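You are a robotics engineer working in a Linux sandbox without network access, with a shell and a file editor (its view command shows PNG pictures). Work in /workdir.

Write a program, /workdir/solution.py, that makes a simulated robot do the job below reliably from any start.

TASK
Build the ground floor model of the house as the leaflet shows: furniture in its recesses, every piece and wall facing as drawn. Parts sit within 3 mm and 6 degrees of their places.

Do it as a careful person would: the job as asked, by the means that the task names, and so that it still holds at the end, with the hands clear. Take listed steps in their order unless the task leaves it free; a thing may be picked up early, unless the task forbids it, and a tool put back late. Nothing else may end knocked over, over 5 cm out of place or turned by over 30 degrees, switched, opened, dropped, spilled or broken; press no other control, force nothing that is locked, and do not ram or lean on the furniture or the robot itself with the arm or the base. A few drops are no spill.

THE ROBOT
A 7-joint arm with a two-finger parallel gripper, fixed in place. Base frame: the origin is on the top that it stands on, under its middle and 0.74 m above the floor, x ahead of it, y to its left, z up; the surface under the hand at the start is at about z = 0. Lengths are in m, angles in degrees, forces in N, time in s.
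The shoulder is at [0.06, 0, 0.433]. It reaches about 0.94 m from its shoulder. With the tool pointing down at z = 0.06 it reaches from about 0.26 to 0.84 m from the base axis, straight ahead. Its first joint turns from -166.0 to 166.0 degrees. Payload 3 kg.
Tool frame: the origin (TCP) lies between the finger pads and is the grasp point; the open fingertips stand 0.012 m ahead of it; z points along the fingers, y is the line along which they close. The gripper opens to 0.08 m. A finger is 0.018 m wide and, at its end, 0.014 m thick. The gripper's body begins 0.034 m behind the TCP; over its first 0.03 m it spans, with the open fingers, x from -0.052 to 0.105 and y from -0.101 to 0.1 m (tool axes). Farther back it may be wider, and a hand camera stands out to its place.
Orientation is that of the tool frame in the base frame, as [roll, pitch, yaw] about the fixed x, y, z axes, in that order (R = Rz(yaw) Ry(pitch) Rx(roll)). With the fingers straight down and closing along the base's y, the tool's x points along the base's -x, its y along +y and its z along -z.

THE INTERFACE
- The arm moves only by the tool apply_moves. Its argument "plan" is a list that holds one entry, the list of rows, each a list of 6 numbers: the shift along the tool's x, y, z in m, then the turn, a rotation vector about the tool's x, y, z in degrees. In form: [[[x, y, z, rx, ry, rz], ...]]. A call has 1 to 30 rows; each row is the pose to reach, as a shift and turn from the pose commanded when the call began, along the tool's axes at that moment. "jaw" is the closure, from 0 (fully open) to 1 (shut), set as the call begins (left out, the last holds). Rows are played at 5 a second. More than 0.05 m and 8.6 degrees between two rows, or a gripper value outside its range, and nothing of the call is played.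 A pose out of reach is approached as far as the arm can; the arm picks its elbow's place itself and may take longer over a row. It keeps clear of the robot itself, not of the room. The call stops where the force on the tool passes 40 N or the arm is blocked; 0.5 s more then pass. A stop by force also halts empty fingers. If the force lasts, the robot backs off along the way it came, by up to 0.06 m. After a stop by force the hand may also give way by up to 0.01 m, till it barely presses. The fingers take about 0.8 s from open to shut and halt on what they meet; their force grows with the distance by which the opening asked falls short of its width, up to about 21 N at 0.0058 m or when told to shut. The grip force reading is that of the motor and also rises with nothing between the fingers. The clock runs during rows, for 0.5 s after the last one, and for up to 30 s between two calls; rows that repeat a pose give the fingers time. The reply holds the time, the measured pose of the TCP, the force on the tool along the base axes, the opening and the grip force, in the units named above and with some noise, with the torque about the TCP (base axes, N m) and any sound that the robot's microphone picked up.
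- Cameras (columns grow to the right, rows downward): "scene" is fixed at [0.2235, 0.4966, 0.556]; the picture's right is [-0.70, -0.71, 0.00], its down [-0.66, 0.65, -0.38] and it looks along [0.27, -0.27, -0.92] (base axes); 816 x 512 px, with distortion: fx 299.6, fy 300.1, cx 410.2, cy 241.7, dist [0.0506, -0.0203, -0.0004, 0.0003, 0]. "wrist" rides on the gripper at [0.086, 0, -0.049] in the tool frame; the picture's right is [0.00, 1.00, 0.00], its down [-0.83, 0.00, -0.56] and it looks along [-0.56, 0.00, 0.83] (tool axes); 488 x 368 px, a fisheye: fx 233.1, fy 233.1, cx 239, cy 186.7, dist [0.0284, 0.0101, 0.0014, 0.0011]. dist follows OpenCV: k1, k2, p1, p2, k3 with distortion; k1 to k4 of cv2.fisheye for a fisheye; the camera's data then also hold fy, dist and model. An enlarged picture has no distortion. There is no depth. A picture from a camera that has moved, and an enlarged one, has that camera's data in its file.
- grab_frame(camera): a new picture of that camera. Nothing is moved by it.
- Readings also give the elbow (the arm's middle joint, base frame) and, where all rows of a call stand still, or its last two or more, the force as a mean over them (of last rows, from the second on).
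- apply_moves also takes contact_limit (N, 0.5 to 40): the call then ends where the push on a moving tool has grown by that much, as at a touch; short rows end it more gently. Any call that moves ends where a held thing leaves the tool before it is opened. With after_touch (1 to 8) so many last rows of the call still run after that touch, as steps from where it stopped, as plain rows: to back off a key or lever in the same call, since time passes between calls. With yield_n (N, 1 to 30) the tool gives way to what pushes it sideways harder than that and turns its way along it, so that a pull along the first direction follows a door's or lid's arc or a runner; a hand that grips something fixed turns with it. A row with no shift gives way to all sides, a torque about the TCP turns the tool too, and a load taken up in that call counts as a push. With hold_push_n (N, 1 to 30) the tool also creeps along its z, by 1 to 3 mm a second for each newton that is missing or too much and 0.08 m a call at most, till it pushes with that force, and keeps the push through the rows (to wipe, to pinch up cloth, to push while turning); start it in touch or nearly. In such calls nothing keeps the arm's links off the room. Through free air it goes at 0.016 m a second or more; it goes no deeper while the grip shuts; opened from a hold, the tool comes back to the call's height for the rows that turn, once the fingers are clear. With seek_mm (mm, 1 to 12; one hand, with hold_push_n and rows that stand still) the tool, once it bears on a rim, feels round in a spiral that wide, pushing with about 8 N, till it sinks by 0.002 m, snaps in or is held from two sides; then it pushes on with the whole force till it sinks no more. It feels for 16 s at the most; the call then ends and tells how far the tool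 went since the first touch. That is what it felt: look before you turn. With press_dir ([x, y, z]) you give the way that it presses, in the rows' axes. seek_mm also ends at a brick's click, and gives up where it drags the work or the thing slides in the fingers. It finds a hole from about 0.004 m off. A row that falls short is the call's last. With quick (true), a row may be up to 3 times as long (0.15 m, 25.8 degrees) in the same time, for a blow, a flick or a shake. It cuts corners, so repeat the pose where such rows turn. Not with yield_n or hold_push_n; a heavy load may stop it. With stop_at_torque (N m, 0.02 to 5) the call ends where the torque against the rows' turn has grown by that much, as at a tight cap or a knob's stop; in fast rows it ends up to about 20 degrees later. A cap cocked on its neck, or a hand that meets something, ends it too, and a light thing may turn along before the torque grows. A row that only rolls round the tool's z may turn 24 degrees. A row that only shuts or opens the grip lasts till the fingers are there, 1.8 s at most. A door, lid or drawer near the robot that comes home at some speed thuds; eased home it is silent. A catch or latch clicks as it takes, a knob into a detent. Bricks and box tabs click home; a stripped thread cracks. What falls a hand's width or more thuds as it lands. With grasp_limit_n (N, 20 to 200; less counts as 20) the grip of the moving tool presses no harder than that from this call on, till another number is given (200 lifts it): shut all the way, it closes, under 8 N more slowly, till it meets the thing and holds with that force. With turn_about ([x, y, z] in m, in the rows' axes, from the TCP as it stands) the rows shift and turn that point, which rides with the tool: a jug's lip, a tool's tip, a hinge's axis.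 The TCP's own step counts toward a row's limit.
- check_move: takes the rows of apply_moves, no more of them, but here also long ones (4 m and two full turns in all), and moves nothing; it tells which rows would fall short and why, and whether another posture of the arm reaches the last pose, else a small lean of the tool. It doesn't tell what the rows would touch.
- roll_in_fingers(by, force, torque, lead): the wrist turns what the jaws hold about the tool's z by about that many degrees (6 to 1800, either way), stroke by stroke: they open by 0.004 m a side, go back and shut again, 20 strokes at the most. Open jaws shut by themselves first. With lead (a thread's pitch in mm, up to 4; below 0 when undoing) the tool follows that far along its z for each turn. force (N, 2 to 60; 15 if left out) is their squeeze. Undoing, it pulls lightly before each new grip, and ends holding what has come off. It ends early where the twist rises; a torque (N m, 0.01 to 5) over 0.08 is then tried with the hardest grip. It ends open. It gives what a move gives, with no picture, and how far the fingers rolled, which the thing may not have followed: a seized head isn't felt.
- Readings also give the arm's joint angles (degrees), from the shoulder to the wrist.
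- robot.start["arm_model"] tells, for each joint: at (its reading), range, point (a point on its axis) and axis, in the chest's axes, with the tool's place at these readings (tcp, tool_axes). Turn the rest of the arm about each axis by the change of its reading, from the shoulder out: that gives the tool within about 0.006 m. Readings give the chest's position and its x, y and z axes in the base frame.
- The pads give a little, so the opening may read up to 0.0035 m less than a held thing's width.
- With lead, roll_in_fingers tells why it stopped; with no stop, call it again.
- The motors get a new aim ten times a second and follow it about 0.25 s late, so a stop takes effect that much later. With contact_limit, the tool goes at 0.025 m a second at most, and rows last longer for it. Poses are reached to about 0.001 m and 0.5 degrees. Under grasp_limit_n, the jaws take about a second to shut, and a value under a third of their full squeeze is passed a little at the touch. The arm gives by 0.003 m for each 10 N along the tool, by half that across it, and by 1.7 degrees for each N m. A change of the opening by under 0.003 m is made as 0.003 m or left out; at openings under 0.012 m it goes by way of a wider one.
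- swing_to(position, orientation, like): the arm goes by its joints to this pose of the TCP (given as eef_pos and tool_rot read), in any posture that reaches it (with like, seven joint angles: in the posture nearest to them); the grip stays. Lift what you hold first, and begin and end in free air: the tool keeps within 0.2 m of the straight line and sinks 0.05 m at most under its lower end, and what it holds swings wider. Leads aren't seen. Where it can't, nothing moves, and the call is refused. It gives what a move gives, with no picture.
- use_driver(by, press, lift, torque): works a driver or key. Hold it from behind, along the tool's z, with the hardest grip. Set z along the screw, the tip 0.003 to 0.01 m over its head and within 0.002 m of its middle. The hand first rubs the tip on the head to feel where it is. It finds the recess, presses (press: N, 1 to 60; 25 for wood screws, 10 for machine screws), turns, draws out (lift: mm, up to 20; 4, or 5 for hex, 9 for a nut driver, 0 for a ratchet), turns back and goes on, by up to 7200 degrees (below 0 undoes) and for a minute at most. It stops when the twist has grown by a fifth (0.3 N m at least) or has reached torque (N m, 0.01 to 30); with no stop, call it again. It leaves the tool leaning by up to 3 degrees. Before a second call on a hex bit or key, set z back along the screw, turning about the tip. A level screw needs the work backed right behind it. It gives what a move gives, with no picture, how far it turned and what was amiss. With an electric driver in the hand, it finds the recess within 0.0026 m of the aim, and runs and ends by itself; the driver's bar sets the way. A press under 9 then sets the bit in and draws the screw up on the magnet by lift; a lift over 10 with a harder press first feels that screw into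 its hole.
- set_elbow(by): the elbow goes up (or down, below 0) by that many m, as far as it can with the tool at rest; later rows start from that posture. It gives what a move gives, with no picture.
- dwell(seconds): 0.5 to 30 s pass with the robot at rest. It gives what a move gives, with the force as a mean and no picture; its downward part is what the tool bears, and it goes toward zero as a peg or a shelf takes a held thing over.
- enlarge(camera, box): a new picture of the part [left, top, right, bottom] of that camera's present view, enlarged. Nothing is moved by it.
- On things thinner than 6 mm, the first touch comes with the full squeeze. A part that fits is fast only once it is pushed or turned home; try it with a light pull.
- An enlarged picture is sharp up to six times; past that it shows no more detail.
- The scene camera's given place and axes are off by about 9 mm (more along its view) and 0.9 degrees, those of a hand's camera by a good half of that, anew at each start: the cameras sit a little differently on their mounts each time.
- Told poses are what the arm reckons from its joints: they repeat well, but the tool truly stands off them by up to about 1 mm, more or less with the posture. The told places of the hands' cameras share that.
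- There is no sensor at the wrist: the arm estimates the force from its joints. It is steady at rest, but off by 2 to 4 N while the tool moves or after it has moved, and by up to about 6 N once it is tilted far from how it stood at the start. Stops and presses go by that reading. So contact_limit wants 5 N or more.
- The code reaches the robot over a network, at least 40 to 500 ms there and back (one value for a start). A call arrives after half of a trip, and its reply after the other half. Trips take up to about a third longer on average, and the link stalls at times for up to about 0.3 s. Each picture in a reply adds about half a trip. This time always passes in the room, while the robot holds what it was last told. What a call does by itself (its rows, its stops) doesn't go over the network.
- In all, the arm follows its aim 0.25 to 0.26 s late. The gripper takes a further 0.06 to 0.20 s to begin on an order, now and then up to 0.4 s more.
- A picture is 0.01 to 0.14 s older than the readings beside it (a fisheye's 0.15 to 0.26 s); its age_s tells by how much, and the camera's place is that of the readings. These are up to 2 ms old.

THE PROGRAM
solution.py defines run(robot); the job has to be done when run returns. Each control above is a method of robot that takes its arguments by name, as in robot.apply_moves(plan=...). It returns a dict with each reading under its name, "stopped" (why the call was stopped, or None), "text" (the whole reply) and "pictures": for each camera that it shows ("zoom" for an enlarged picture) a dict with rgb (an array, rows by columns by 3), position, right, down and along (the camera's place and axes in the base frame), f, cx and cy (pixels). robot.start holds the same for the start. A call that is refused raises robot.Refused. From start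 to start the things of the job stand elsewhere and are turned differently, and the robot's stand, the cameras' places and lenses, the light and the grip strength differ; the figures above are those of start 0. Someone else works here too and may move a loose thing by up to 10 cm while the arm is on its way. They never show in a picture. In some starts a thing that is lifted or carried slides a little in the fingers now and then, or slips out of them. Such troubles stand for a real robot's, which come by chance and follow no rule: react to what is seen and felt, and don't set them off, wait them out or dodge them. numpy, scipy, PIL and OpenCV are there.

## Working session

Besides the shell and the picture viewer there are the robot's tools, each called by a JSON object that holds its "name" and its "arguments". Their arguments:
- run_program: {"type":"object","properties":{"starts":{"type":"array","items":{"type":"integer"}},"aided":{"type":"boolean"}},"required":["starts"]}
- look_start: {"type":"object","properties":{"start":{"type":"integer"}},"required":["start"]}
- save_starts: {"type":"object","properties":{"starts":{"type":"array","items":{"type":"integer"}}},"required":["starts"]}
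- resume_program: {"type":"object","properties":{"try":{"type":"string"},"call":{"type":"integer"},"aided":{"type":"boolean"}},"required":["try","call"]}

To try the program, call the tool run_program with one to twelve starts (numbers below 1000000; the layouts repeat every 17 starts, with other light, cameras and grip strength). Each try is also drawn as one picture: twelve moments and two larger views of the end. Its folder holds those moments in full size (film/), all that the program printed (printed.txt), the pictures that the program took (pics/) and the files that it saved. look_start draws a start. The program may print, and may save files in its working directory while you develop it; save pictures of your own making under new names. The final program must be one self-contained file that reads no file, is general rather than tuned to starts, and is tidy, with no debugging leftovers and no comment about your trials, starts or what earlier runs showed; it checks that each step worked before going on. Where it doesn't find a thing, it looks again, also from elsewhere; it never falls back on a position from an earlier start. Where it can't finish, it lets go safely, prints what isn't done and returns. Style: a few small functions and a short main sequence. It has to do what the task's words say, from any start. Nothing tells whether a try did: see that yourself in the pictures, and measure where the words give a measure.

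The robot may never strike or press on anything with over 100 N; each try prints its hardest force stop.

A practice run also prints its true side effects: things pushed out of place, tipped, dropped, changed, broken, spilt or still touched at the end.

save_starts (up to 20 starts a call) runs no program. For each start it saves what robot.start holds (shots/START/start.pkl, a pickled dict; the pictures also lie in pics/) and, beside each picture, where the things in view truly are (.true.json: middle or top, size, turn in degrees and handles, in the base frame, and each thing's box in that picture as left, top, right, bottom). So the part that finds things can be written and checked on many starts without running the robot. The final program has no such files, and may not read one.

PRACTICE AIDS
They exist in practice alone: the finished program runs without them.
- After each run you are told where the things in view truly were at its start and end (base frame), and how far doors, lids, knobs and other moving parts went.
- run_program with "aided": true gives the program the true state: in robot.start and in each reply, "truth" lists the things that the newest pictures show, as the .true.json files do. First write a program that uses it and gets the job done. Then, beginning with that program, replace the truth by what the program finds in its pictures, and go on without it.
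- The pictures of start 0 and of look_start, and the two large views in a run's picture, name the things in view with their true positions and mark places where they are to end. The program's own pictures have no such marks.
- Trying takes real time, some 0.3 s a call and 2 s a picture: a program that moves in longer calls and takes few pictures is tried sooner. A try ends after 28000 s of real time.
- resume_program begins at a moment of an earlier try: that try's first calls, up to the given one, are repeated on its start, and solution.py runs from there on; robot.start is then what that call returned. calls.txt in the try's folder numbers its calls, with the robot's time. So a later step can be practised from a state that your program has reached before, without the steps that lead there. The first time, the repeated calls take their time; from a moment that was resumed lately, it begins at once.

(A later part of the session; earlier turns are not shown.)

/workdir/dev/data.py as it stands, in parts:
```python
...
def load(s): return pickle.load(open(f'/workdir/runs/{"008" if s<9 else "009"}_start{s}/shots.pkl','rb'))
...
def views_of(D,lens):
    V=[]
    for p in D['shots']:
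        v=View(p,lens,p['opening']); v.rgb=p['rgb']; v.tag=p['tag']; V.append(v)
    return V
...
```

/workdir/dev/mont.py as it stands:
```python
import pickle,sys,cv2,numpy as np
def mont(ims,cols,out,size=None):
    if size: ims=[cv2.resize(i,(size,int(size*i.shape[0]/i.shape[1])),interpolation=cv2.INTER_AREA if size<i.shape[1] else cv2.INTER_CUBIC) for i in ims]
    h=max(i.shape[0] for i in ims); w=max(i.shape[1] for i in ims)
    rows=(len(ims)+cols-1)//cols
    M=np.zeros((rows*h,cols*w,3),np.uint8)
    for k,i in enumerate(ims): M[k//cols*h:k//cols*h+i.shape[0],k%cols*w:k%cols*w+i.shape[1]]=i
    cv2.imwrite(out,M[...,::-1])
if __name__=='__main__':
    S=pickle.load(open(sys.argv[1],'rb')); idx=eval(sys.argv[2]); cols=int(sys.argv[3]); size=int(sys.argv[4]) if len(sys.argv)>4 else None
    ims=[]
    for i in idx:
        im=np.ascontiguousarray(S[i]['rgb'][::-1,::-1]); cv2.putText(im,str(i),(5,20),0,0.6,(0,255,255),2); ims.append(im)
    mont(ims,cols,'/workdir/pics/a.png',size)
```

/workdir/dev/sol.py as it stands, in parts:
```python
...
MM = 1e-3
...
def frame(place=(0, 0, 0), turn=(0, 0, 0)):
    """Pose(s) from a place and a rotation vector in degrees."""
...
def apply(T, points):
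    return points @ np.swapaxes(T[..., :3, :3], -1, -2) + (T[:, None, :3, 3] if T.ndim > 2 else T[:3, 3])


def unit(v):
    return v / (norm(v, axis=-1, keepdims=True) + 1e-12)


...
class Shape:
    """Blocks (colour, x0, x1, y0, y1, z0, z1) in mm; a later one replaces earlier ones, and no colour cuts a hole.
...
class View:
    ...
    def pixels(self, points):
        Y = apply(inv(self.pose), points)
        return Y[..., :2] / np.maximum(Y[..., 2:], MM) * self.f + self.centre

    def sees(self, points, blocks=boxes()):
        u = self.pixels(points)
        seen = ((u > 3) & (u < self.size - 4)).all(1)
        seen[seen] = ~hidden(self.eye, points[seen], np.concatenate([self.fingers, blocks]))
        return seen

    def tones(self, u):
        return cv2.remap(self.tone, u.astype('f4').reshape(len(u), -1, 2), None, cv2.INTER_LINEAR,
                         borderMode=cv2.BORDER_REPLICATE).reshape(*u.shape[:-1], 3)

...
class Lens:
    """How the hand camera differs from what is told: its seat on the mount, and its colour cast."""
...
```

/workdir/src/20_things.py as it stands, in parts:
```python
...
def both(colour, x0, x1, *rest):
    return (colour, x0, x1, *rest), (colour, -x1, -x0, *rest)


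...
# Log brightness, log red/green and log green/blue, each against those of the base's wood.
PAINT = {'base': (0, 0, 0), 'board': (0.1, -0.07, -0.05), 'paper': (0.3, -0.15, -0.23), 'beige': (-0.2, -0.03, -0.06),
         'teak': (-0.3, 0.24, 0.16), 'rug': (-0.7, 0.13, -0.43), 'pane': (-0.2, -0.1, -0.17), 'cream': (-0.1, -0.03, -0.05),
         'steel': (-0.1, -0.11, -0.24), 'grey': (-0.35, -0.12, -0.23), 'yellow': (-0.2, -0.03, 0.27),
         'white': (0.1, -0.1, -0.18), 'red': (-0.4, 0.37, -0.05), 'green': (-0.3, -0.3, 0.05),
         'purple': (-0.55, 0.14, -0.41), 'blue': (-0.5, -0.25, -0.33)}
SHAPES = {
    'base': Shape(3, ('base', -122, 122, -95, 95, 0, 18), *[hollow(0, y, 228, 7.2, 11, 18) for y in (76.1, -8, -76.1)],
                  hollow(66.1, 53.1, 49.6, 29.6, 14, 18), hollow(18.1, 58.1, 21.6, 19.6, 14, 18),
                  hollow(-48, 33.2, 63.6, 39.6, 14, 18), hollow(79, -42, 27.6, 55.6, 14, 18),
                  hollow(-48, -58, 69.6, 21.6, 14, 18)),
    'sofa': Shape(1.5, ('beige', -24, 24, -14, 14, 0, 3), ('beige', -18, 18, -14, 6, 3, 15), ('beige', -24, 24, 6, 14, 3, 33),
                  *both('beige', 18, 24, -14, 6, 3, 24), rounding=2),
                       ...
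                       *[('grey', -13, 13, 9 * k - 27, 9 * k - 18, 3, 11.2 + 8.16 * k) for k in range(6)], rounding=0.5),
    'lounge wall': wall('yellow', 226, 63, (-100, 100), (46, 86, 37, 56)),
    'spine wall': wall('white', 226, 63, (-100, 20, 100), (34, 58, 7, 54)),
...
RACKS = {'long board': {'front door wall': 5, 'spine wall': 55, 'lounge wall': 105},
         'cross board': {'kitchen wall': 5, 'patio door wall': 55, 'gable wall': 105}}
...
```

```bash
cd /workdir && cat src/30_vision.py src/40_arm.py src/50_bench.py
```

```text
# ---------------------------------------------------------------- seeing

class View:
    """A picture as log brightness and two log colour ratios, with the camera's pose and the fingers in it."""

    def __init__(self, picture, lens, opening):
        self.told = frame(picture['position'])
        self.told[:3, :3] = Rotation.from_matrix(np.c_[picture['right'], picture['down'], picture['along']]).as_matrix()
        self.lens, self.f, self.centre = lens, picture['f'], np.array([picture['cx'], picture['cy']]) - 0.4
        self.size = np.array(picture['rgb'].shape[1::-1])
        self.fingers = self.told @ inv(CAMERA) @ boxes(*fingers(opening, 0.6))
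        r, g, b = np.log(cv2.GaussianBlur(picture['rgb'].astype('f4'), (0, 0), 0.8) + 12).transpose(2, 0, 1)
        self.tone = np.dstack([(r + g + b) / 3, r - g, g - b])

    @property
    def pose(self):
        return self.told @ self.lens.mount

    @property
    def eye(self):
        return self.pose[:3, 3]

    def pixels(self, points):
        Y = apply(inv(self.pose), points)
        return Y[..., :2] / np.maximum(Y[..., 2:], MM) * self.f + self.centre

    def sees(self, points, blocks=boxes()):
        u = self.pixels(points)
        seen = ((u > 3) & (u < self.size - 4)).all(1)
        seen[seen] = ~hidden(self.eye, points[seen], np.concatenate([self.fingers, blocks]))
        return seen

    def tones(self, u):
        return cv2.remap(self.tone, u.astype('f4').reshape(len(u), -1, 2), None, cv2.INTER_LINEAR,
                         borderMode=cv2.BORDER_REPLICATE).reshape(*u.shape[:-1], 3)

    def edges(self, shape, T, blocks):
        """The shape's edge points that are in view, their directions and how far they can be trusted."""
        points, crisp = shape.outline(apply(inv(T), self.eye))
        seen = self.sees(apply(T, shape.edges), np.concatenate([T @ shape.boxes, blocks]))
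        return apply(T, points[seen]), shape.along[seen] @ T[:3, :3].T, np.where(crisp[seen], 1, 0.3)

    def offsets(self, points, along, reach):
        """For edge points: the normal in the picture, how many pixels off the nearest edge is, and how clear."""
        u = self.pixels(points)
        tangent = unit(self.pixels(points + along * MM) - u)
        normal, k = tangent[:, ::-1] * [1, -1], np.arange(-int(reach) - 2, int(reach) + 3)
        strip = self.tones(u[:, None, None] + k[:, None, None] * normal[:, None, None]
                           + np.arange(-3, 4, 1.5)[:, None] * tangent[:, None, None]).mean(2)
        slope = norm(strip[:, 2:] - strip[:, :-2], axis=2)
        left, mid, right = slope[:, :-2], slope[:, 1:-1], slope[:, 2:]
        peak = (mid >= left) & (mid > right)
        best = (peak * mid / (mid + 0.06) * np.exp(-1.5 * (k[2:-2] / reach) ** 2)).argmax(1)
        left, mid, right, peak = (a[np.arange(len(u)), best] for a in (left, mid, right, peak))
        offset = k[2:-2][best] + peak * (left - right) / np.minimum(2 * (left + right) - 4 * mid, -1e-6)
        return normal, offset, peak * mid ** 2 / (mid ** 2 + 0.04 ** 2)

    def clues(self, known):
        """Maps of how clear an edge runs in each of eight directions, then of how like each paint the picture is.

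        The edges of known things (shapes and poses) are left out, and what they cover is NaN.
        """
        dx, dy = (cv2.Sobel(self.tone, -1, *order, scale=1 / 8) for order in ((1, 0), (0, 1)))
        double = (dy * dy - dx * dx).sum(2), -2 * (dx * dy).sum(2)
        power, turn = np.hypot(*double), np.arctan2(double[1], double[0])
        clear = power / (power + 0.025 ** 2)
        blocks = np.concatenate([STAND] + [T @ shape.boxes for shape, T in known])
        for shape, T in known:
            points, along, _ = self.edges(shape, T, blocks)
            ends = np.stack([self.pixels(points + sign * shape.step * along / 2) for sign in (-1, 1)], 1)
            cv2.polylines(clear, ends.round().astype(np.int32), False, 0, 4)
        lines = [clear * np.maximum(np.cos(turn - k * np.pi / 4), 0) ** 2 for k in range(8)]
        tone = (self.tone - self.lens.cast.astype('f4')) / np.float32([0.7, 0.11, 0.11])
        paints = [np.exp(-((tone - np.float32(np.divide(paint, [0.7, 0.11, 0.11]))) ** 2).sum(2)) for paint in PAINT.values()]
        u = grid(*[np.linspace(1.5, n - 2.5, 120) for n in self.size])
        rays = np.c_[(u - self.centre) / self.f, np.ones(len(u))] @ self.pose[:3, :3].T
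        floor = self.eye + rays * (self.eye[2] - 0.025) / np.maximum(-rays[:, 2:], 0.01)
        covered = hidden(self.eye, floor, np.concatenate([self.fingers, blocks[blocks[:, 2, 3] + abs(blocks[:, 2, :3]).sum(1) > 0.025]]))
        return np.float32(lines + paints), cv2.resize(np.uint8(covered).reshape(120, 120), tuple(self.size.tolist())) > 0

    def likeness(self, shape, poses, clues, slack):
        """For each pose: how well the sketch's edges and faces agree with the clues, and how much of each is in view."""
        result, (clues, covered) = np.zeros((2, 2, len(poses))), clues
        C = np.float32(inv(self.pose) @ poses)
        middle = C[:, :3, :3] @ shape.middle + C[:, :3, 3]
        rim = self.size / 2 / self.f * middle[:, 2:] + norm(shape.size) / 4
        near = np.flatnonzero((abs(middle[:, :2] - (self.size / 2 - self.centre) / self.f * middle[:, 2:]) < rim).all(1) & (middle[:, 2] > 0.05))
        if not len(near):
            return result
        radius = slack * self.f / np.median(middle[near, 2])
        width = 2 * int(radius * 0.7) + 1
        lines = np.array([cv2.blur(cv2.dilate(m, np.ones((width, width))), (width, width)) for m in clues[:8]])
        maps = np.r_[lines - 0.7 * lines.mean(0), clues[8:]]
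        maps[:, covered] = np.nan
        points, tints = shape.sketches
        for batch in np.array_split(near, len(near) // 2000 + 1):
            way = (np.einsum('nij,ni->nj', C[batch, :3, :3], -middle[batch]) @ WAYS.T).argmax(1)
            Y = C[batch, :3, :3] @ points[way].transpose(0, 2, 1) + C[batch, :3, 3:]
            u = Y[:, :2] * (self.f / np.maximum(Y[:, 2:], 0.01)) + np.float32(self.centre[:, None] + 0.5)
            u, run = u[..., :-EDGES], u[..., -EDGES:] - u[..., :EDGES]
            layer = np.c_[(np.arctan2(run[:, 1], run[:, 0]) * (8 / np.pi) + 16.5).astype(int) % 8, tints[way] + 8]
            x, y = u.astype(int).transpose(1, 0, 2)
            value = maps.take((layer * self.size[1] + y) * self.size[0] + x, mode='clip')
            inside = (x >= 0) & (y >= 0) & (x < self.size[0]) & (y < self.size[1]) & ~np.isnan(value)
            result[..., batch] = [[a[:, :EDGES].mean(1), a[:, EDGES:].mean(1)] for a in (np.where(inside, value, 0), inside)]
        return result


def distinct(shape, poses, scores, count, gap):
    """The best poses, of which no two have the shape's corners within the gap of each other."""
    order = np.argsort(-scores)[:4000]
    corners = apply(poses[order], shape.middle + shape.size / 2 * np.array([[1, 1, 1], [-1, -1, 1], [1, -1, -1]]))
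    kept, free = [], np.ones(len(order), bool)
    while free.any() and len(kept) < count:
        kept.append(free.argmax())
        free &= norm(corners - corners[kept[-1]], axis=2).max(1) > gap
    return poses[order[kept]], scores[order[kept]]


def search(shape, poses, views, known, spread, settle=lambda poses: poses, count=60):
    """The poses that look most like the pictures, best first, and their scores.

    They are sought within about `spread` (mm along, degrees about the base axes) of the given ones.
    """
    clues, spread = [view.clues(known) for view in views], np.array(spread, float)
    while True:
        poses, slack = settle(poses), spread[0] * MM
        agreement, share = np.sum([view.likeness(shape, poses, c, slack) for view, c in zip(views, clues)], 0)
        edges, faces = agreement / (share + 0.3)
        poses, scores = distinct(shape, poses, edges * (0.1 + faces) ** 0.7, count, max(3 * slack, 6 * MM))
        if slack < 1.5 * MM:
            return poses, scores
        spread, count = spread * 0.65, max(8, count * 2 // 3)
        nudge = RANDOM.normal(size=(120, len(poses), 6)) * spread * (np.arange(120) > 0)[:, None, None]
        middles = poses[:, :3, :3] @ shape.middle + poses[:, :3, 3]
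        poses = (frame(middles + nudge[..., :3] * MM, nudge[..., 3:]) @ frame(-middles) @ poses).reshape(-1, 4, 4)


def fit(shape, T, views, blocks=boxes(), reaches=(10, 7, 5, 3, 2, 2), give=(20, 20, 20, 20, 20, 20)):
    """Moves the shape till its edges lie on those of the pictures.

    `give` is how far it is likely to be off, in mm along and in degrees about its own axes.
    Returns the pose and the share of its edges that were found.
    """
    stiffness, total = 1 / (np.multiply(give, [MM] * 3 + [np.radians(1)] * 3)) ** 2, np.zeros(6)
    for reach in reaches:
        rows, centred = [np.zeros((0, 9))], T @ frame(shape.middle)
        for view in views:
            points, along, trust = view.edges(shape, T, blocks)
            if len(points):
                normal, offset, weight = view.offsets(points, along, reach)
                Y = apply(inv(view.pose), points)
                pull = np.c_[normal, -(normal * Y[:, :2]).sum(1) / Y[:, 2]] * view.f / Y[:, 2:] @ view.pose[:3, :3].T @ T[:3, :3]
                rows.append(np.c_[pull, np.cross(apply(inv(centred), points), pull), offset, weight * trust, trust])
        rows = np.vstack(rows)
        J, offset, weight, step = rows[:, :6], rows[:, 6], rows[:, 7], np.zeros(6)
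        for _ in range(4):
            W = 0.2 * weight / (1 + ((offset - J @ step) / (0.3 * reach)) ** 2)
            step = np.linalg.solve(J.T * W @ J + np.diag(stiffness), J.T * W @ offset - stiffness * total)
        total += step
        T = centred @ frame(step[:3], np.degrees(step[3:])) @ frame(-shape.middle)
    return T, (weight * np.exp(-(offset - J @ step) ** 2 / 2)).sum() / (rows[:, 8].sum() + 10)


class Lens:
    """How the hand camera differs from what is told: its seat on the mount, and its colour cast."""

    def __init__(self):
        self.mount, self.cast = np.eye(4), np.array([4.85, 0.21, 0.31])

    def calibrate(self, views, poses):
        """Finds the mount that makes these sightings of the base agree; returns the base's pose and the misfit."""
        told = np.array([view.told for view in views])
        seen = inv(told @ self.mount) @ poses
        level = frame((*poses[0][:2, 3], 0), (0, 0, heading_of(poses[0])))

        def misfit(x):
            off = inv(level @ frame(x[6:9] * MM, x[9:])) @ told @ frame(x[:3] * MM, x[3:6]) @ seen
            return np.r_[(np.c_[off[:, :3, 3] / MM, turn_of(off)] / [0.5, 0.5, 0.7, 0.25, 0.25, 0.1]).ravel(),
                         x / [4, 4, 9, 0.5, 0.5, 0.5, 50, 50, 0.7, 0.1, 0.1, 10]]
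        x = least_squares(misfit, np.zeros(12), loss='soft_l1', f_scale=2).x
        self.mount = frame(x[:3] * MM, x[3:6])
        return level @ frame(x[6:9] * MM, x[9:]), np.sqrt(np.mean(misfit(x) ** 2))


# ---------------------------------------------------------------- the arm

def reading(reply):
    T = frame(reply['eef_pos'])
    T[:3, :3] = Rotation.from_euler('xyz', reply['tool_rot'], degrees=True).as_matrix()
    return T


class Arm:
    """Kinematics, clearance and moves. `pose` is the tool's pose, `load` the boxes of what it holds."""

    def __init__(self, robot):
        model = robot.start['arm_model']
        self.robot, self.rest, self.trim, self.lens = robot, reading(robot.start), np.eye(4), Lens()
        self.at, (self.least, self.most) = np.array(model['at']), np.array(model['range']).T
        self.points, self.axes = np.add(model['point'], robot.start['chest position']), unit(np.array(model['axis']))
        self.note(robot.start)

    def note(self, reply):
        self.reply, self.pose, self.joints = reply, reading(reply) @ self.trim, np.array(reply['joint angles'])
        self.opening = reply['grip_width']

    def links(self, joints):
        """Tool poses and the points and axes of the joints, for rows of joint angles."""
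        T, points, axes = np.tile(np.eye(4), (len(joints), 1, 1)), [], []
        for point, axis, angle in zip(self.points, self.axes, (joints - self.at).T):
            points.append(T[:, :3, :3] @ point + T[:, :3, 3])
            axes.append(T[:, :3, :3] @ axis)
            T = T @ frame(point, np.outer(angle, axis)) @ frame(-point)
        return T @ self.rest, np.stack(points, 1), np.stack(axes, 1)

    def solve(self, goals, seed=None):
        """Joint angles for these tool poses, elbow up, and how many degrees they keep from their limits."""
        if seed is None:
            seed = np.tile([0.0, 20, 0, 110, 0, 50, 0], (len(goals), 1))
            seed[:, 0] = np.degrees(np.arctan2(*(goals[:, :2, 3] - 0.2 * goals[:, :2, 2] - SHOULDER[:2]).T[::-1]))
            seed[:, 6] = (turn_of(inv(self.links(seed)[0]) @ goals)[:, 2] + 225) % 360 - 225
        joints = np.array(np.broadcast_to(seed, (len(goals), 7)))
        for round_ in range(24):
            T, points, axes = self.links(joints)
            miss = np.c_[goals[:, :3, 3] - T[:, :3, 3], 0.3 * np.radians(turn_of(goals @ inv(T)))]
            J = np.concatenate([np.cross(axes, T[:, None, :3, 3] - points), 0.3 * axes], 2)
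            wish = np.radians(joints * [0, 0, -0.3, 0, 0, 0, 0]) * (round_ < 16)
            push = np.linalg.solve(np.swapaxes(J, 1, 2) @ J + 2e-4 * np.eye(6), (miss - np.einsum('nj,njk->nk', wish, J))[..., None])
            step = np.degrees(wish + (J @ push)[..., 0])
            joints += step / np.maximum(1, abs(step).max(1, keepdims=True) / 25)
            joints[:, :6] = np.clip(joints[:, :6], self.least[:6], self.most[:6])
        spare = np.minimum(joints - self.least, self.most - joints) - [0, 0, 0, 24, 0, 0, 0] * (joints < 90)
        return joints, np.where(norm(miss, axis=1) < 0.5 * MM, spare.min(1), -99)

    def limbs(self, joints):
        """Boxes round the wrist and the forearm."""
        _, points, axes = self.links(joints)
        forearm = points[:, 4] - points[:, 3]
        B = np.stack([frame(points[:, 5]), frame(points[:, 4] - forearm * 0.6)], 1)
        B[:, 0, :3, :3] = np.stack([0.056 * axes[:, 6], 0.1 * axes[:, 5], 0.056 * np.cross(axes[:, 5], axes[:, 6])], 2)
        B[:, 1, :3, :3] = np.stack([0.4 * forearm, 0.08 * axes[:, 3], 0.07 * unit(np.cross(forearm, axes[:, 3]))], 2)
        return B

    def move(self, goals, step=0.04, **options):
        """Takes the tool through these poses in rows of `step`; tells whether it got there unstopped."""
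        path = [self.pose]
        for goal in np.reshape(goals, (-1, 4, 4)):
            way = inv(path[-1]) @ goal
            count = int(max(norm(way[:3, 3]) / step, norm(turn_of(way)) / min(8, 400 * step))) + 1
            path += list(between(path[-1], goal, np.arange(1, count + 1) / count))
        path += path[-1:] * 2
        for first in range(0, len(path) - 1, 30):
            rows = inv(path[first]) @ np.array(path[first + 1:first + 31])
            self.note(self.robot.apply_moves(plan=[np.c_[rows[:, :3, 3], turn_of(rows)].tolist()], **options))
            if self.reply['stopped'] or 'out of reach' in self.reply['text']:
                return False
        return True

    def grip(self, opening):
        jaw = float(np.clip(1 - opening / 0.08, 0, 1))
        self.note(self.robot.apply_moves(plan=[[[0.0] * 6] * 6], jaw=jaw))

    def settle_elbow(self, joints):
        """The arm picks its own posture on the way; brings it back to the planned one."""
        if abs(self.joints - joints).max() > 12:
            try:
                self.note(self.robot.swing_to(position=self.reply['eef_pos'], orientation=self.reply['tool_rot'],
                                              like=joints.tolist()))
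            except self.robot.Refused:
                pass

    def picture(self, points):
        """An enlarged picture of the hand camera that takes in these points."""
        wrist = self.robot.start['pictures']['wrist']
        Y = apply(inv(self.pose @ CAMERA @ self.lens.mount), points)
        angle = np.arctan2(norm(Y[:, :2], axis=1), Y[:, 2])[:, None]
        u = unit(Y[:, :2]) * angle * (1 + wrist['dist'][0] * angle ** 2) * wrist['f'] + [wrist['cx'], wrist['cy']]
        size = np.array(wrist['rgb'].shape[1::-1])
        low = np.clip(u.min(0), 0, size - 60)
        high = np.clip(u.max(0), low + 60, size)
        zoom = self.robot.enlarge(camera='wrist', box=[int(v) for v in (*low, *high)])['pictures']['zoom']
        view = View(zoom, self.lens, self.opening)
        self.pose = view.told @ inv(CAMERA)
        self.trim = inv(reading(self.reply)) @ self.pose
        return view


# ---------------------------------------------------------------- the bench

class Bench:
    """The arm and what it knows of the things round it."""

    def __init__(self, robot):
        self.arm, self.poses, self.held, self.hold = Arm(robot), {}, None, None

    def obstacles(self, *but):
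        """Boxes of all that is known, but for the named things and the held one."""
        found = [TABLE_TOP, STAND]
        for name, T in self.poses.items():
            if name == 'leaflet':
                upright = frame(T[:3, 3], (0, 0, heading_of(T)))
                found += [T @ BEHIND_LEAFLET, upright @ boxes((-1500, 1500, 190, 400, 0, 1500))]
            elif name not in (*but, self.held):
                found.append(T @ (SHAPES[name].hull if name == 'base' or 'wall' in name else SHAPES[name].boxes))
        return np.concatenate(found)

    def gaps(self, joints):
        """How far the arm, the open hand and its load keep from everything, at these joint angles."""
        hand = boxes(*HAND, *fingers(self.arm.opening))
        if self.held:
            hand = np.concatenate([hand, self.hold @ SHAPES[self.held].hull])
        return clearance(np.concatenate([self.arm.links(joints)[0][:, None] @ hand, self.arm.limbs(joints)], 1), self.obstacles())

    def route(self, joints):
        """A clear way to these joint angles: straight in the joints, over higher ground if need be."""
        arm = self.arm
        ends = np.array([arm.joints, joints])
        tools = arm.links(ends)[0]
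        needed = min(0.015, self.gaps(ends).min() - 0.002)
        for height, pull in ((0, 0), (0.17, 0), (0.24, 0), (0.24, 0.1), (0.34, 0.1), (0.42, 0.1)):
            high = tools.copy()
            high[:, 2, 3] = np.maximum(high[:, 2, 3], height)
            outward = high[:, :2, 3] - SHOULDER[:2]
            high[:, :2, 3] -= unit(outward) * np.clip(norm(outward, axis=1, keepdims=True) - 0.5, -pull, pull)
            over, spare = arm.solve(high, ends)
            stops = [ends[0], *over, ends[1]]
            way = np.vstack([np.linspace(a, b, int(abs(b - a).max() / 3.5) + 2)[1:] for a, b in zip(stops, stops[1:])
                             if abs(b - a).max() > 0.5] + [ends[1:]])
            if spare.min() > -1 and self.gaps(way).min() >= needed:
                return way
        return None

    def travel(self, goal, joints):
        way = self.route(joints)
        if way is None:
            return False
        if not self.arm.move([*self.arm.links(way)[0][:-1], goal], step=0.048):
            raise Trouble('the arm was stopped on its way: ' + self.arm.reply['text'])
        self.arm.settle_elbow(joints)
        return True

    def look(self, target, radius, distance, heading=None, steepness=60, at=None, unlike=()):
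        """A picture of a ball round the target, from about this distance, heading and angle above the table.

        Views in which the thing `at` is hidden, or that are like the views `unlike`, are avoided.
        """
        headings, slopes, lengths, aims = (a.ravel() for a in np.meshgrid(
            np.arange(-180, 180, 15.0), np.arange(40, 91, 10), [1, 1.3, 1.7], [0, -18, 18]))
        eyes = frame(target) @ turned('z', headings + 90) @ turned('x', 90 + slopes) @ frame(np.outer(lengths, [0, 0, -distance]))
        goals = eyes @ turned('x', aims) @ inv(CAMERA)
        joints, spare = self.arm.solve(goals)
        cost = (abs(joints - self.arm.joints).max(1) / 8 + abs(slopes - steepness) * 1.5 + abs(joints[:, 4]) / 4
                + 60 * (lengths - 1) + abs(aims) / 2)
        if heading is not None:
            cost += abs((headings - heading + 180) % 360 - 180)
        for view in unlike:
            cost += 150 * np.maximum(0, eyes[:, :3, 2] @ unit(target - view.pose[:3, 3]) - 0.5)
        fine = np.flatnonzero(spare > 5)
        fine = fine[self.gaps(joints[fine]) > 0.02]
        if at:
            points, others = apply(self.poses[at], SHAPES[at].corners), self.obstacles(at)[1:]
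            cost[fine] += [120 * hidden(eye, points, others).mean() for eye in eyes[fine, :3, 3]]
        for i in fine[np.argsort(cost[fine])][:15]:
            if self.travel(goals[i], joints[i]):
                return self.arm.picture(target + radius * np.r_[eyes[i, :3, :2].T, -eyes[i, :3, :2].T])
        raise Trouble('no place to look from')
```

```bash
cd /workdir && cat dev/data.py dev/par dev/hook_collect.py dev/truth.py; for f in t5 t6 t8; do echo "### $f"; cat /tmp/$f.py; done
```

```text
import pickle,sys,cv2,time,numpy as np
sys.path.insert(0,'/workdir/dev')
from mont import mont
def load(s): return pickle.load(open(f'/workdir/runs/{"008" if s<9 else "009"}_start{s}/shots.pkl','rb'))
def flip(im,text=''):
    im=np.ascontiguousarray(im[::-1,::-1]); cv2.putText(im,str(text),(5,20),0,0.6,(0,255,255),2); return im
from sol import *
def views_of(D,lens):
    V=[]
    for p in D['shots']:
        v=View(p,lens,p['opening']); v.rgb=p['rgb']; v.tag=p['tag']; V.append(v)
    return V
def overlay(v,bodies,scale=1.5,blocks=boxes(),text=''):
    im=cv2.resize(v.rgb,None,fx=scale,fy=scale,interpolation=cv2.INTER_CUBIC)
    al=np.concatenate([blocks]+[T@s.boxes for s,T in bodies])
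    for shape,T in bodies:
        for u in v.pixels(v.edges(shape,T,al)[0]):
            cv2.circle(im,tuple(((u+.5)*scale*16-8).astype(int)),12,(0,255,255),-1,cv2.LINE_AA,4)
    return flip(im,text)
def diff(A,B,mid=(0,0,0)):
    d=inv(A@frame(mid))@B@frame(mid); return np.r_[d[:3,3]*1000,turn_of(d)].round(2)
np.set_printoptions(suppress=True,linewidth=200,precision=3)
#!/bin/bash
export OMP_NUM_THREADS=1 OPENBLAS_NUM_THREADS=1
(python3 "$@" 0 1 2 3 4 5 6 7 8 > /tmp/o1 2>&1 &  python3 "$@" 9 10 11 12 13 14 15 16 > /tmp/o2 2>&1; wait); cat /tmp/o1 /tmp/o2
import pickle, time, sys
sys.path.insert(0,'/workdir/dev')
from truth import truth_poses
def run(robot):
    t0=time.time()
    B=Bench(robot); A=B.arm; shots=[]
    def keep(tag,v): 
        p=dict(v.picture); p.update(tag=tag,opening=v.opening,eef=reading(A.reply),q=A.joints); shots.append(p); return v
    P,info=truth_poses(robot.start['truth'],frame,turned,SHAPES)
    c=P['base'][:3,3]+[0,0,0.018]; az=np.degrees(np.arctan2(c[1],c[0]-0.06))
    def polar(r,a): return np.array([0.06+r*np.cos(np.radians(a)),r*np.sin(np.radians(a)),0])
    for r,a,h,s in [(0.45,az+10,az+10,70)]+[(0.67,az+a,az+a,60) for a in (-30,0,30)]+[(0.3,az+a,az+a+180,70) for a in (55,0,-55)]:
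        try: keep('survey',B.look(polar(r,a),0.27,0.5,h,s))
        except Trouble as e: print('T',r,a,e)
    things=robot.grab_frame(camera='scene')['truth']+robot.start['truth']
    P,info=truth_poses(things,frame,turned,SHAPES)
    if 'leaflet' not in P: P['leaflet']=frame(polar(0.7,az+23*np.sign(np.cross(P['base'][:3,3],P['spine wall'][:3,3])[2])*(1 if norm(P['spine wall'][:2,3])<0.6 else -1)),(0,0,az-90))@frame((0,-0.0955,0.001))@turned('x',-27)
    B.poses=P
    for h,s in ((az+180,70),(az-90,60),(az,60),(az+90,70)):
        try: keep('base',B.look(c,0.15,0.28,h,s))
        except Trouble as e: print('T base',h,e)
    for n in ('sofa','table','cabinet','kitchen','staircase'):
        if n not in info: print('no',n); continue
        c=np.array(info[n]['centre'])+np.random.uniform(-.005,.005,3); vs=[]
        for k in range(2):
            try: vs.append(keep(n,B.look(c,0.06,0.2,None,55,n,vs)))
            except Trouble as e: print('T',n,e)
    pickle.dump(dict(shots=shots,things=things,P=P),open('shots.pkl','wb'))
import json, numpy as np
def truth_poses(things, frame, turned, SHAPES):
    "approximate poses (tilt ignored) in my frames"
    P={}; info={}
    for t in things:
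        n=t['name'].replace('model ','')
        if n=='parts board': continue
        yaw=t['yaw']+(180 if n=='kitchen' else 0)
        if n=='leaflet': P[n]=frame((*t['centre'][:2],0),(0,0,yaw))@frame((0,-0.0955,0.001))@turned('x',-27)
        else: P[n]=frame(t['centre'],(0,0,yaw))@frame(-SHAPES[n].middle)
        info[n]=t
    for b,w in (('long board','spine wall'),('cross board','patio door wall')):
        if w in P: P[b]=P[w]@frame((0,-0.055,-0.008))
    return P,info
### t5
import sys; sys.path.insert(0,'/workdir/dev')
from data import *
G=pickle.load(open('dev/G.pkl','rb'))
def spots(step):
    p=grid(np.arange(-.3,1,step),np.arange(-.9,.9,step),[0]); r=norm(p-SHOULDER*[1,1,0],axis=1); return p[(r>.1)&(r<.92)]
RK={n:rack(n) for n in RACKS}; RK['leaflet']=SHAPES['leaflet']
for s in map(int,sys.argv[1:]):
    D=load(s); L=Lens(); L.mount=G[s]['mount']; A=views_of(D,L); V=[v for v in A if v.tag=='survey']; P=D['P']; out=[s]
    S=SHAPES['base']; X=apply(G[s]['base'],S.faces[S.faces[:,2]>.0179])
    L.cast=np.median(np.vstack([v.tones(v.pixels(X[v.sees(X)])[:,None])[:,0] for v in A if v.tag=='base']),0)
    known=[(SHAPES['base'],G[s]['base'])]; t=time.time(); F={'base':G[s]['base']}
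    for n,lean in (('leaflet',-27),('long board',0),('cross board',0)):
        poses=(frame(spots(.025))[:,None]@turned('z',np.arange(0,360,10.))@turned('x',lean)).reshape(-1,4,4)
        T,sc=search(RK[n],poses,V,known,(13,13,0,0,0,5))
        T0,q=fit(RK[n],T[0],V,np.concatenate([STAND]+[b@a.boxes for a,b in known]),reaches=(7,5,3,2,2),give=(10,10,2,1,.5,3))
        d=np.array([diff(T0,t_) for t_ in T]); bad=(norm(d[:,:2],axis=1)>25)|(abs(d[:,5])>8)
        out+=[n[:5],sc[0].round(2),'(%.2f)'%max(sc[bad],default=0),q.round(2),diff(P[n],T0).round(0)[[0,1,2,3,5]]]
        known.append((RK[n],T0)); F[n]=T0
    print(*out,round(time.time()-t))
    pickle.dump(dict(F=F,cast=L.cast,mount=L.mount),open(f'/tmp/F{s}.pkl','wb'))
### t6
import sys; sys.path.insert(0,'/workdir/dev')
from data import *
def spots(step):
    p=grid(np.arange(-.3,1,step),np.arange(-.9,.9,step),[0]); r=norm(p-SHOULDER*[1,1,0],axis=1); return p[(r>.1)&(r<.92)]
RK={n:rack(n) for n in RACKS}
RESTS=frame(turn=[[0,0,0],[90,0,0],[-90,0,0],[0,90,0],[0,-90,0],[180,0,0]])
def settler(shape,F):
    pts=shape.edges[np.linspace(0,len(shape.edges)-1,14).astype(int)]
    pts=np.r_[pts,apply(shape.hull[0],grid(*[[-1,1]]*3))[np.r_[0:8:2]],shape.corners[(shape.corners@sphere(30).T).argmax(0)]]
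    pts=np.unique(pts,axis=0)
    def settle(poses):
        X=apply(poses,pts); ground=np.zeros(X.shape[:2])
        for n,h in (('long board',.008),('cross board',.008),('base',.018)):
            Y=(X[...,:2]-F[n][:2,3])@F[n][:2,:2]
            ground[(abs(Y)<SHAPES[n].size[:2]/2).all(2)]=h
        poses=poses.copy(); poses[:,2,3]+=(ground-X[...,2]).max(1); return poses
    return settle
def busy(V,known,places):
    e=np.zeros(len(places))
    for v in V:
        clues,cov=v.clues(known); m=cv2.blur(clues[:8].sum(0)*~cov,(21,21))
        u=v.pixels(places+[0,0,.02]).astype('f4')
        e=np.maximum(e,cv2.remap(m,u[None],None,cv2.INTER_NEAREST)[0])
    return e
if __name__=='__main__':
  for s in map(int,sys.argv[1:]):
    D=load(s); L=Lens(); Q=pickle.load(open(f'/tmp/F{s}.pkl','rb')); L.mount=Q['mount']; L.cast=Q['cast']; F=Q['F']; P=D['P']
    if s==13: F['long board']=P['long board']
    A=views_of(D,L); V=[v for v in A if v.tag=='survey'];  out=[s]; t=time.time()
    known=[(RK.get(n,SHAPES[n]),T) for n,T in F.items()]
    pl=spots(.012); pl=pl[np.min([norm(pl-F[n][:3,3],axis=1) for n in ('base',*RACKS)],0)<.3]
    e=busy(V,known,pl); pl=pl[e>0.2]; out.append(len(pl))
    for n in list(PLACES)[:5]:
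        S=SHAPES[n]; c=apply(P[n],S.middle)
        turns=(turned('z',np.arange(0,360,20.))[:,None]@RESTS[:5]).reshape(-1,4,4)
        poses=(frame(pl)[:,None]@turns@frame(-S.middle)).reshape(-1,4,4)
        T,sc=search(S,poses,V,known,(6,6,0,6,6,10),settler(S,F))
        d=norm(T[:,:3,:3]@S.middle+T[:,:3,3]-c,axis=1)
        out+=['|',n[:3],'%.2f'%busy(V,known,c[None]*[1,1,0])[0],'%.2f/%.2f'%(max(sc[d<.02],default=0),max(sc[d>=.02],default=0)),'%d'%(d[0]*1000)]
    print(*out,round(time.time()-t))
### t8
import sys; sys.path.insert(0,'/workdir/dev'); sys.path.insert(0,'/tmp')
from t6 import *
def colour_match(S,T,V,blocks):
    r=[]
    X=apply(T,S.faces); N=S.normals@T[:3,:3].T; paints=np.array(list(PAINT.values()))
    al=np.concatenate([blocks,T@S.boxes]); got=[];tin=[]
    for v in V:
        ok=(N*unit(v.eye-X)).sum(1)>0.2; ok[ok]=v.sees(X[ok],al)
        got.append(v.tones(v.pixels(X[ok])[:,None])[:,0]-v.lens.cast); tin.append(S.tints[ok])
    got=np.vstack(got); tin=np.concatenate(tin); w=np.bincount(tin)[tin]**-0.6
    return (np.exp(-(((got-paints[tin])/[.9,.14,.14])**2).sum(1))*w).sum()/w.sum()
if __name__=='__main__':
  for s in map(int,sys.argv[1:]):
    D=load(s); L=Lens(); Q=pickle.load(open(f'/tmp/F{s}.pkl','rb')); L.mount=Q['mount']; L.cast=Q['cast']; F=Q['F']; P=D['P']
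    if s==13: F['long board']=P['long board']
    info={t['name'].replace('model ',''):t for t in D['things']}
    A=views_of(D,L); out=[s]; t=time.time(); R={}
    known=[(RK.get(n,SHAPES[n]),T) for n,T in F.items()]; blocks=np.concatenate([STAND]+[T@a.boxes for a,T in known])
    for n in list(PLACES)[:5]:
        S=SHAPES[n]; c=apply(P[n],S.middle); V=[v for v in A if v.tag==n]
        turns=(turned('z',np.arange(0,360,15.))[:,None]@RESTS).reshape(-1,4,4)
        turns=np.r_[turns,frame(turn=Rotation.random(1000,random_state=0).as_rotvec(degrees=True))]
        poses=(frame(c+[.002,-.003,0]+grid(*[np.arange(-2,3)*.007]*2,[0]))[:,None]@turns@frame(-S.middle)).reshape(-1,4,4)
        T,sc=search(S,poses,V,known,(4,4,0,8,8,8),settler(S,F),count=40)
        f=[fit(S,t_,V,blocks,reaches=(10,7,5,3,2,2)) for t_ in T]
        f=[(a,q,colour_match(S,a,V,blocks)) for a,q in f]
        f.sort(key=lambda a:-a[1]*a[2]**.7); T0=f[0][0]; R[n]=T0
        alt=[q*k**.7 for a,q,k in f if norm(diff(T0,a,S.middle)[3:])>15 and not(n=='table' and abs(diff(T0,a)[5])>170)]
        tilt=np.degrees(np.arccos(T0[2,2].clip(-1,1)))
        out+=['|',n[:3],'%.2f %.2f'%f[0][1:],'x%.2f'%(max(alt,default=0)/(f[0][1]*f[0][2]**.7)),'%.1fmm'%(1000*norm(apply(T0,S.middle)-c)),'%d/%d'%(round(tilt),info[n]['tilt']),'%d'%((heading_of(T0)-heading_of(P[n])+180)%360-180)]
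    print(*out,round(time.time()-t)); pickle.dump(R,open(f'/tmp/R{s}.pkl','wb'))
```

View /workdir/start0/pics/000_scene.png

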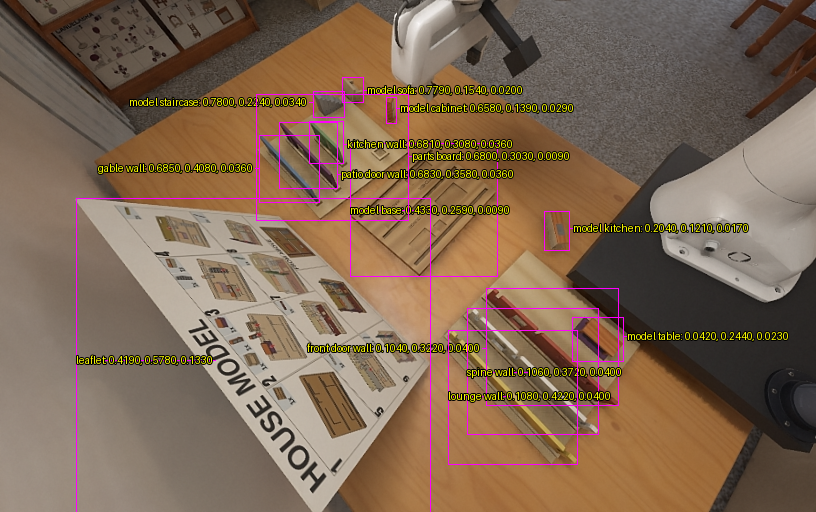

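```bash
cd /workdir && ls pics | head -50; python3 -c "
import json
d=json.load(open('shots/0/pics/000_scene.true.json'))
for t in (d if isinstance(d,list) else d['things']): print(t)
"; cat runs/008_start0/calls.txt | head -20; head -c 1500 runs/008_start0/printed.txt
```

```text
a.png
b.png
m0.png
m1.png
m2.png
{'name': 'model base', 'centre': [0.433, 0.259, 0.009], 'size': [0.244, 0.19, 0.018], 'yaw': 93.0, 'tilt': 0, 'foot_top_z': [0.0, 0.018], 'box': [350, 143, 497, 276]}
{'name': 'front door wall', 'centre': [0.104, 0.322, 0.04], 'size': [0.226, 0.006, 0.063], 'yaw': -2.0, 'tilt': 0, 'foot_top_z': [0.008, 0.071], 'box': [486, 288, 618, 405]}
{'name': 'spine wall', 'centre': [0.106, 0.372, 0.04], 'size': [0.226, 0.006, 0.063], 'yaw': -2.0, 'tilt': 0, 'foot_top_z': [0.008, 0.071], 'box': [467, 308, 598, 434]}
{'name': 'lounge wall', 'centre': [0.108, 0.422, 0.04], 'size': [0.226, 0.006, 0.063], 'yaw': -2.0, 'tilt': 0, 'foot_top_z': [0.008, 0.071], 'box': [448, 330, 577, 464]}
{'name': 'kitchen wall', 'centre': [0.681, 0.308, 0.036], 'size': [0.094, 0.006, 0.056], 'yaw': -2.0, 'tilt': 0, 'foot_top_z': [0.008, 0.064], 'box': [309, 121, 343, 163]}
{'name': 'patio door wall', 'centre': [0.683, 0.358, 0.036], 'size': [0.178, 0.006, 0.056], 'yaw': -2.0, 'tilt': 0, 'foot_top_z': [0.008, 0.064], 'box': [279, 122, 337, 188]}
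{'name': 'gable wall', 'centre': [0.685, 0.408, 0.036], 'size': [0.178, 0.006, 0.056], 'yaw': -2.0, 'tilt': 0, 'foot_top_z': [0.008, 0.064], 'box': [259, 135, 319, 202]}
{'name': 'model table', 'centre': [0.042, 0.244, 0.023], 'size': [0.062, 0.038, 0.03], 'yaw': -2.0, 'tilt': 0, 'foot_top_z': [0.008, 0.038], 'box': [572, 317, 623, 361]}
{'name': 'model kitchen', 'centre': [0.204, 0.121, 0.017], 'size': [0.068, 0.02, 0.033], 'yaw': -44.0, 'tilt': 0, 'foot_top_z': [0.0, 0.033], 'box': [544, 211, 569, 250]}
{'name': 'model cabinet', 'centre': [0.658, 0.139, 0.029], 'size': [0.02, 0.018, 0.058], 'yaw': -65.0, 'tilt': 0, 'foot_top_z': [0.0, 0.058], 'box': [386, 97, 396, 123]}
{'name': 'model sofa', 'centre': [0.779, 0.154, 0.02], 'size': [0.048, 0.028, 0.033], 'yaw': -10.0, 'tilt': 18, 'foot_top_z': [0.0, 0.04], 'box': [342, 77, 363, 102]}
{'name': 'model staircase', 'centre': [0.78, 0.224, 0.034], 'size': [0.026, 0.054, 0.052], 'yaw': -6.0, 'tilt': 0, 'foot_top_z': [0.008, 0.06], 'box': [313, 91, 344, 117]}
{'name': 'parts board', 'centre': [0.68, 0.303, 0.009], 'size': [0.24, 0.25, 0.017], 'yaw': -2.0, 'tilt': 0, 'foot_top_z': [0.0, 0.017], 'box': [256, 94, 408, 220]}
{'name': 'leaflet', 'centre': [0.419, 0.578, 0.133], 'size': [0.42, 0.193, 0.265], 'yaw': 2.0, 'tilt': 0, 'foot_top_z': [0.0, 0.265], 'box': [76, 198, 430, 517]}
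1 3.8 s apply_moves
2 4.2 s enlarge
3 8.5 s apply_moves
4 8.8 s enlarge
5 13.0 s apply_moves
6 13.3 s enlarge
7 17.3 s apply_moves
8 18.8 s swing_to
9 19.1 s enlarge
10 26.2 s apply_moves
11 32.7 s apply_moves
12 33.0 s enlarge
13 38.7 s apply_moves
14 40.4 s swing_to
15 40.8 s enlarge
16 45.9 s apply_moves
17 47.5 s swing_to
18 47.9 s enlarge
19 48.3 s grab_frame
20 53.6 s apply_moves
```

```bash
cd /workdir && cp /tmp/F*.pkl /tmp/R*.pkl dev/ 2>/dev/null; python3 - <<'E'
import re
s=open('src/20_things.py').read()
a=s.index("PAINT = {"); b=s.index("SHAPES = {")
s=s[:a]+"""PAINT = {'base': (0, 0, 0), 'board': (0.1, -0.07, -0.05), 'paper': (0.3, -0.15, -0.23), 'beige': (-0.28, -0.03, -0.08),
         'teak': (-0.45, 0.27, 0.17), 'rug': (-0.85, 0.14, -0.48), 'pane': (-0.23, -0.09, -0.16), 'cream': (-0.2, -0.04, -0.07),
         'steel': (-0.3, -0.09, -0.23), 'grey': (-0.42, -0.13, -0.26), 'yellow': (-0.2, -0.03, 0.27),
         'white': (0.1, -0.1, -0.18), 'red': (-0.4, 0.37, -0.05), 'green': (-0.3, -0.3, 0.05),
         'purple': (-0.55, 0.14, -0.41), 'blue': (-0.5, -0.25, -0.33)}
"""+s[b:]
a=s.index("    'sofa': Shape"); b=s.index("    'lounge wall': wall")
s=s[:a]+"""    'sofa': Shape(1.5, ('beige', -24, 24, -14, 14, 0, 3), ('beige', -18, 18, -14, 6, 3, 15.7), ('beige', -24, 24, 6, 14, 3, 32.2),
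                  *both('beige', 18, 24, -14, 6, 3, 24), rounding=2),
    'table': Shape(1.5, ('rug', -31, 31, -19, 19, 0, 3), ('teak', -28, 28, -15, 15, 24.5, 29.2),
                   *both('teak', 21.8, 25.2, 9.4, 12.6, 3, 24.5), *both('teak', 21.8, 25.2, -12.6, -9.4, 3, 24.5)),
    'cabinet': Shape(1.5, ('teak', -10, 10, -9, 9, 0, 3.1), ('teak', -7.9, 7.9, -6.4, 6.4, 3.1, 57.4),
                     ('pane', -5.6, 5.6, -6.4, -6.3, 7, 28.7), ('pane', -5.6, 5.6, -6.4, -6.3, 32.3, 53.9)),
    'kitchen': Shape(1.5, ('cream', -34, 34, -10, 10, 0, 3), ('cream', -34, 34, -10, 9, 3, 29.7), ('teak', -34, 34, -10, 10, 29.7, 32.7),
                     ('steel', -6, 18, -6.5, 6.5, 32.6, 32.7), ('steel', -33.9, -13, 8.9, 9, 3.3, 29.7)),
    'staircase': Shape(1.5, ('grey', -13, 13, -27, 27, 0, 3),
                       *[('grey', -13, 13, 9 * k - 27, 9 * k - 18, 3, 11.1 + 8.1 * k) for k in range(6)], rounding=0.5),
"""+s[b:]
open('src/20_things.py','w').write(s)
E
./build; cat > /tmp/c1.py <<'E'
import sys; sys.path.insert(0,'/workdir/dev')
from data import *
res={}
for s in range(17):
    D=load(s); L=Lens(); Q=pickle.load(open(f'dev/F{s}.pkl','rb')); L.mount=Q['mount']; L.cast=Q['cast']; F=Q['F']; R=pickle.load(open(f'dev/R{s}.pkl','rb'))
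    A=views_of(D,L)
    P=dict(R)
    if s!=13:
      for b in RACKS:
        for w,y in RACKS[b].items(): P[w]=F[b]@frame((0,y*MM,.008))
    al=np.concatenate([T@SHAPES[n].boxes for n,T in P.items()])
    for n,T in P.items():
        S=SHAPES[n]; X=apply(T,S.faces); N=S.normals@T[:3,:3].T
        for v in A:
            if v.tag!=(n if n in R else 'survey'): continue
            ok=(N*unit(v.eye-X)).sum(1)>0.3; ok[ok]=v.sees(X[ok],al)
            if ok.sum()<30: continue
            t=v.tones(v.pixels(X[ok])[:,None])[:,0]-L.cast
            for k in np.unique(S.tints[ok]):
              for a in range(3):
                m=(S.tints[ok]==k)&(abs(S.normals[ok,a])>.5)
                if m.sum()>25: res.setdefault(list(PAINT)[k],[]).append(np.median(t[m],0))
allr=[]
for k,v in res.items():
    v=np.array(v); m=np.median(v,0); print(k,len(v),m.round(2),PAINT[k],(1.48*np.median(abs(v-m),0)).round(2)); allr.append(v-m)
r=np.vstack(allr); r=r[(abs(r)<[1,.3,.3]).all(1)]; C=np.cov(r.T); print(C**1*100); print(np.linalg.cholesky(inv(C)))
E
python3 /tmp/c1.py
```

```text
beige 79 [-0.23 -0.04 -0.09] (-0.28, -0.03, -0.08) [0.35 0.06 0.05]
teak 231 [-0.51  0.27  0.17] (-0.45, 0.27, 0.17) [0.28 0.07 0.07]
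rug 71 [-0.86  0.13 -0.4 ] (-0.85, 0.14, -0.48) [0.26 0.05 0.19]
pane 9 [-0.26 -0.14 -0.17] (-0.23, -0.09, -0.16) [0.28 0.07 0.05]
cream 58 [-0.23 -0.04 -0.08] (-0.2, -0.04, -0.07) [0.18 0.05 0.05]
steel 46 [-0.31 -0.13 -0.27] (-0.3, -0.09, -0.23) [0.32 0.07 0.05]
grey 72 [-0.45 -0.14 -0.28] (-0.42, -0.13, -0.26) [0.27 0.07 0.05]
red 99 [-0.41  0.36 -0.07] (-0.4, 0.37, -0.05) [0.37 0.09 0.07]
white 96 [ 0.26 -0.13 -0.23] (0.1, -0.1, -0.18) [0.44 0.08 0.07]
yellow 86 [-0.06 -0.05  0.24] (-0.2, -0.03, 0.27) [0.42 0.08 0.12]
green 77 [-0.35 -0.31  0.03] (-0.3, -0.3, 0.05) [0.41 0.05 0.06]
purple 86 [-0.52  0.11 -0.4 ] (-0.55, 0.14, -0.41) [0.4  0.03 0.13]
blue 82 [-0.33 -0.24 -0.35] (-0.5, -0.25, -0.33) [0.5  0.07 0.09]
[[ 9.03  -1.234 -1.289]
 [-1.234  0.355  0.308]
 [-1.289  0.308  0.611]]
[[  4.662   0.      0.   ]
 [ 13.646  22.38    0.   ]
 [  2.952 -11.283  12.789]]
```

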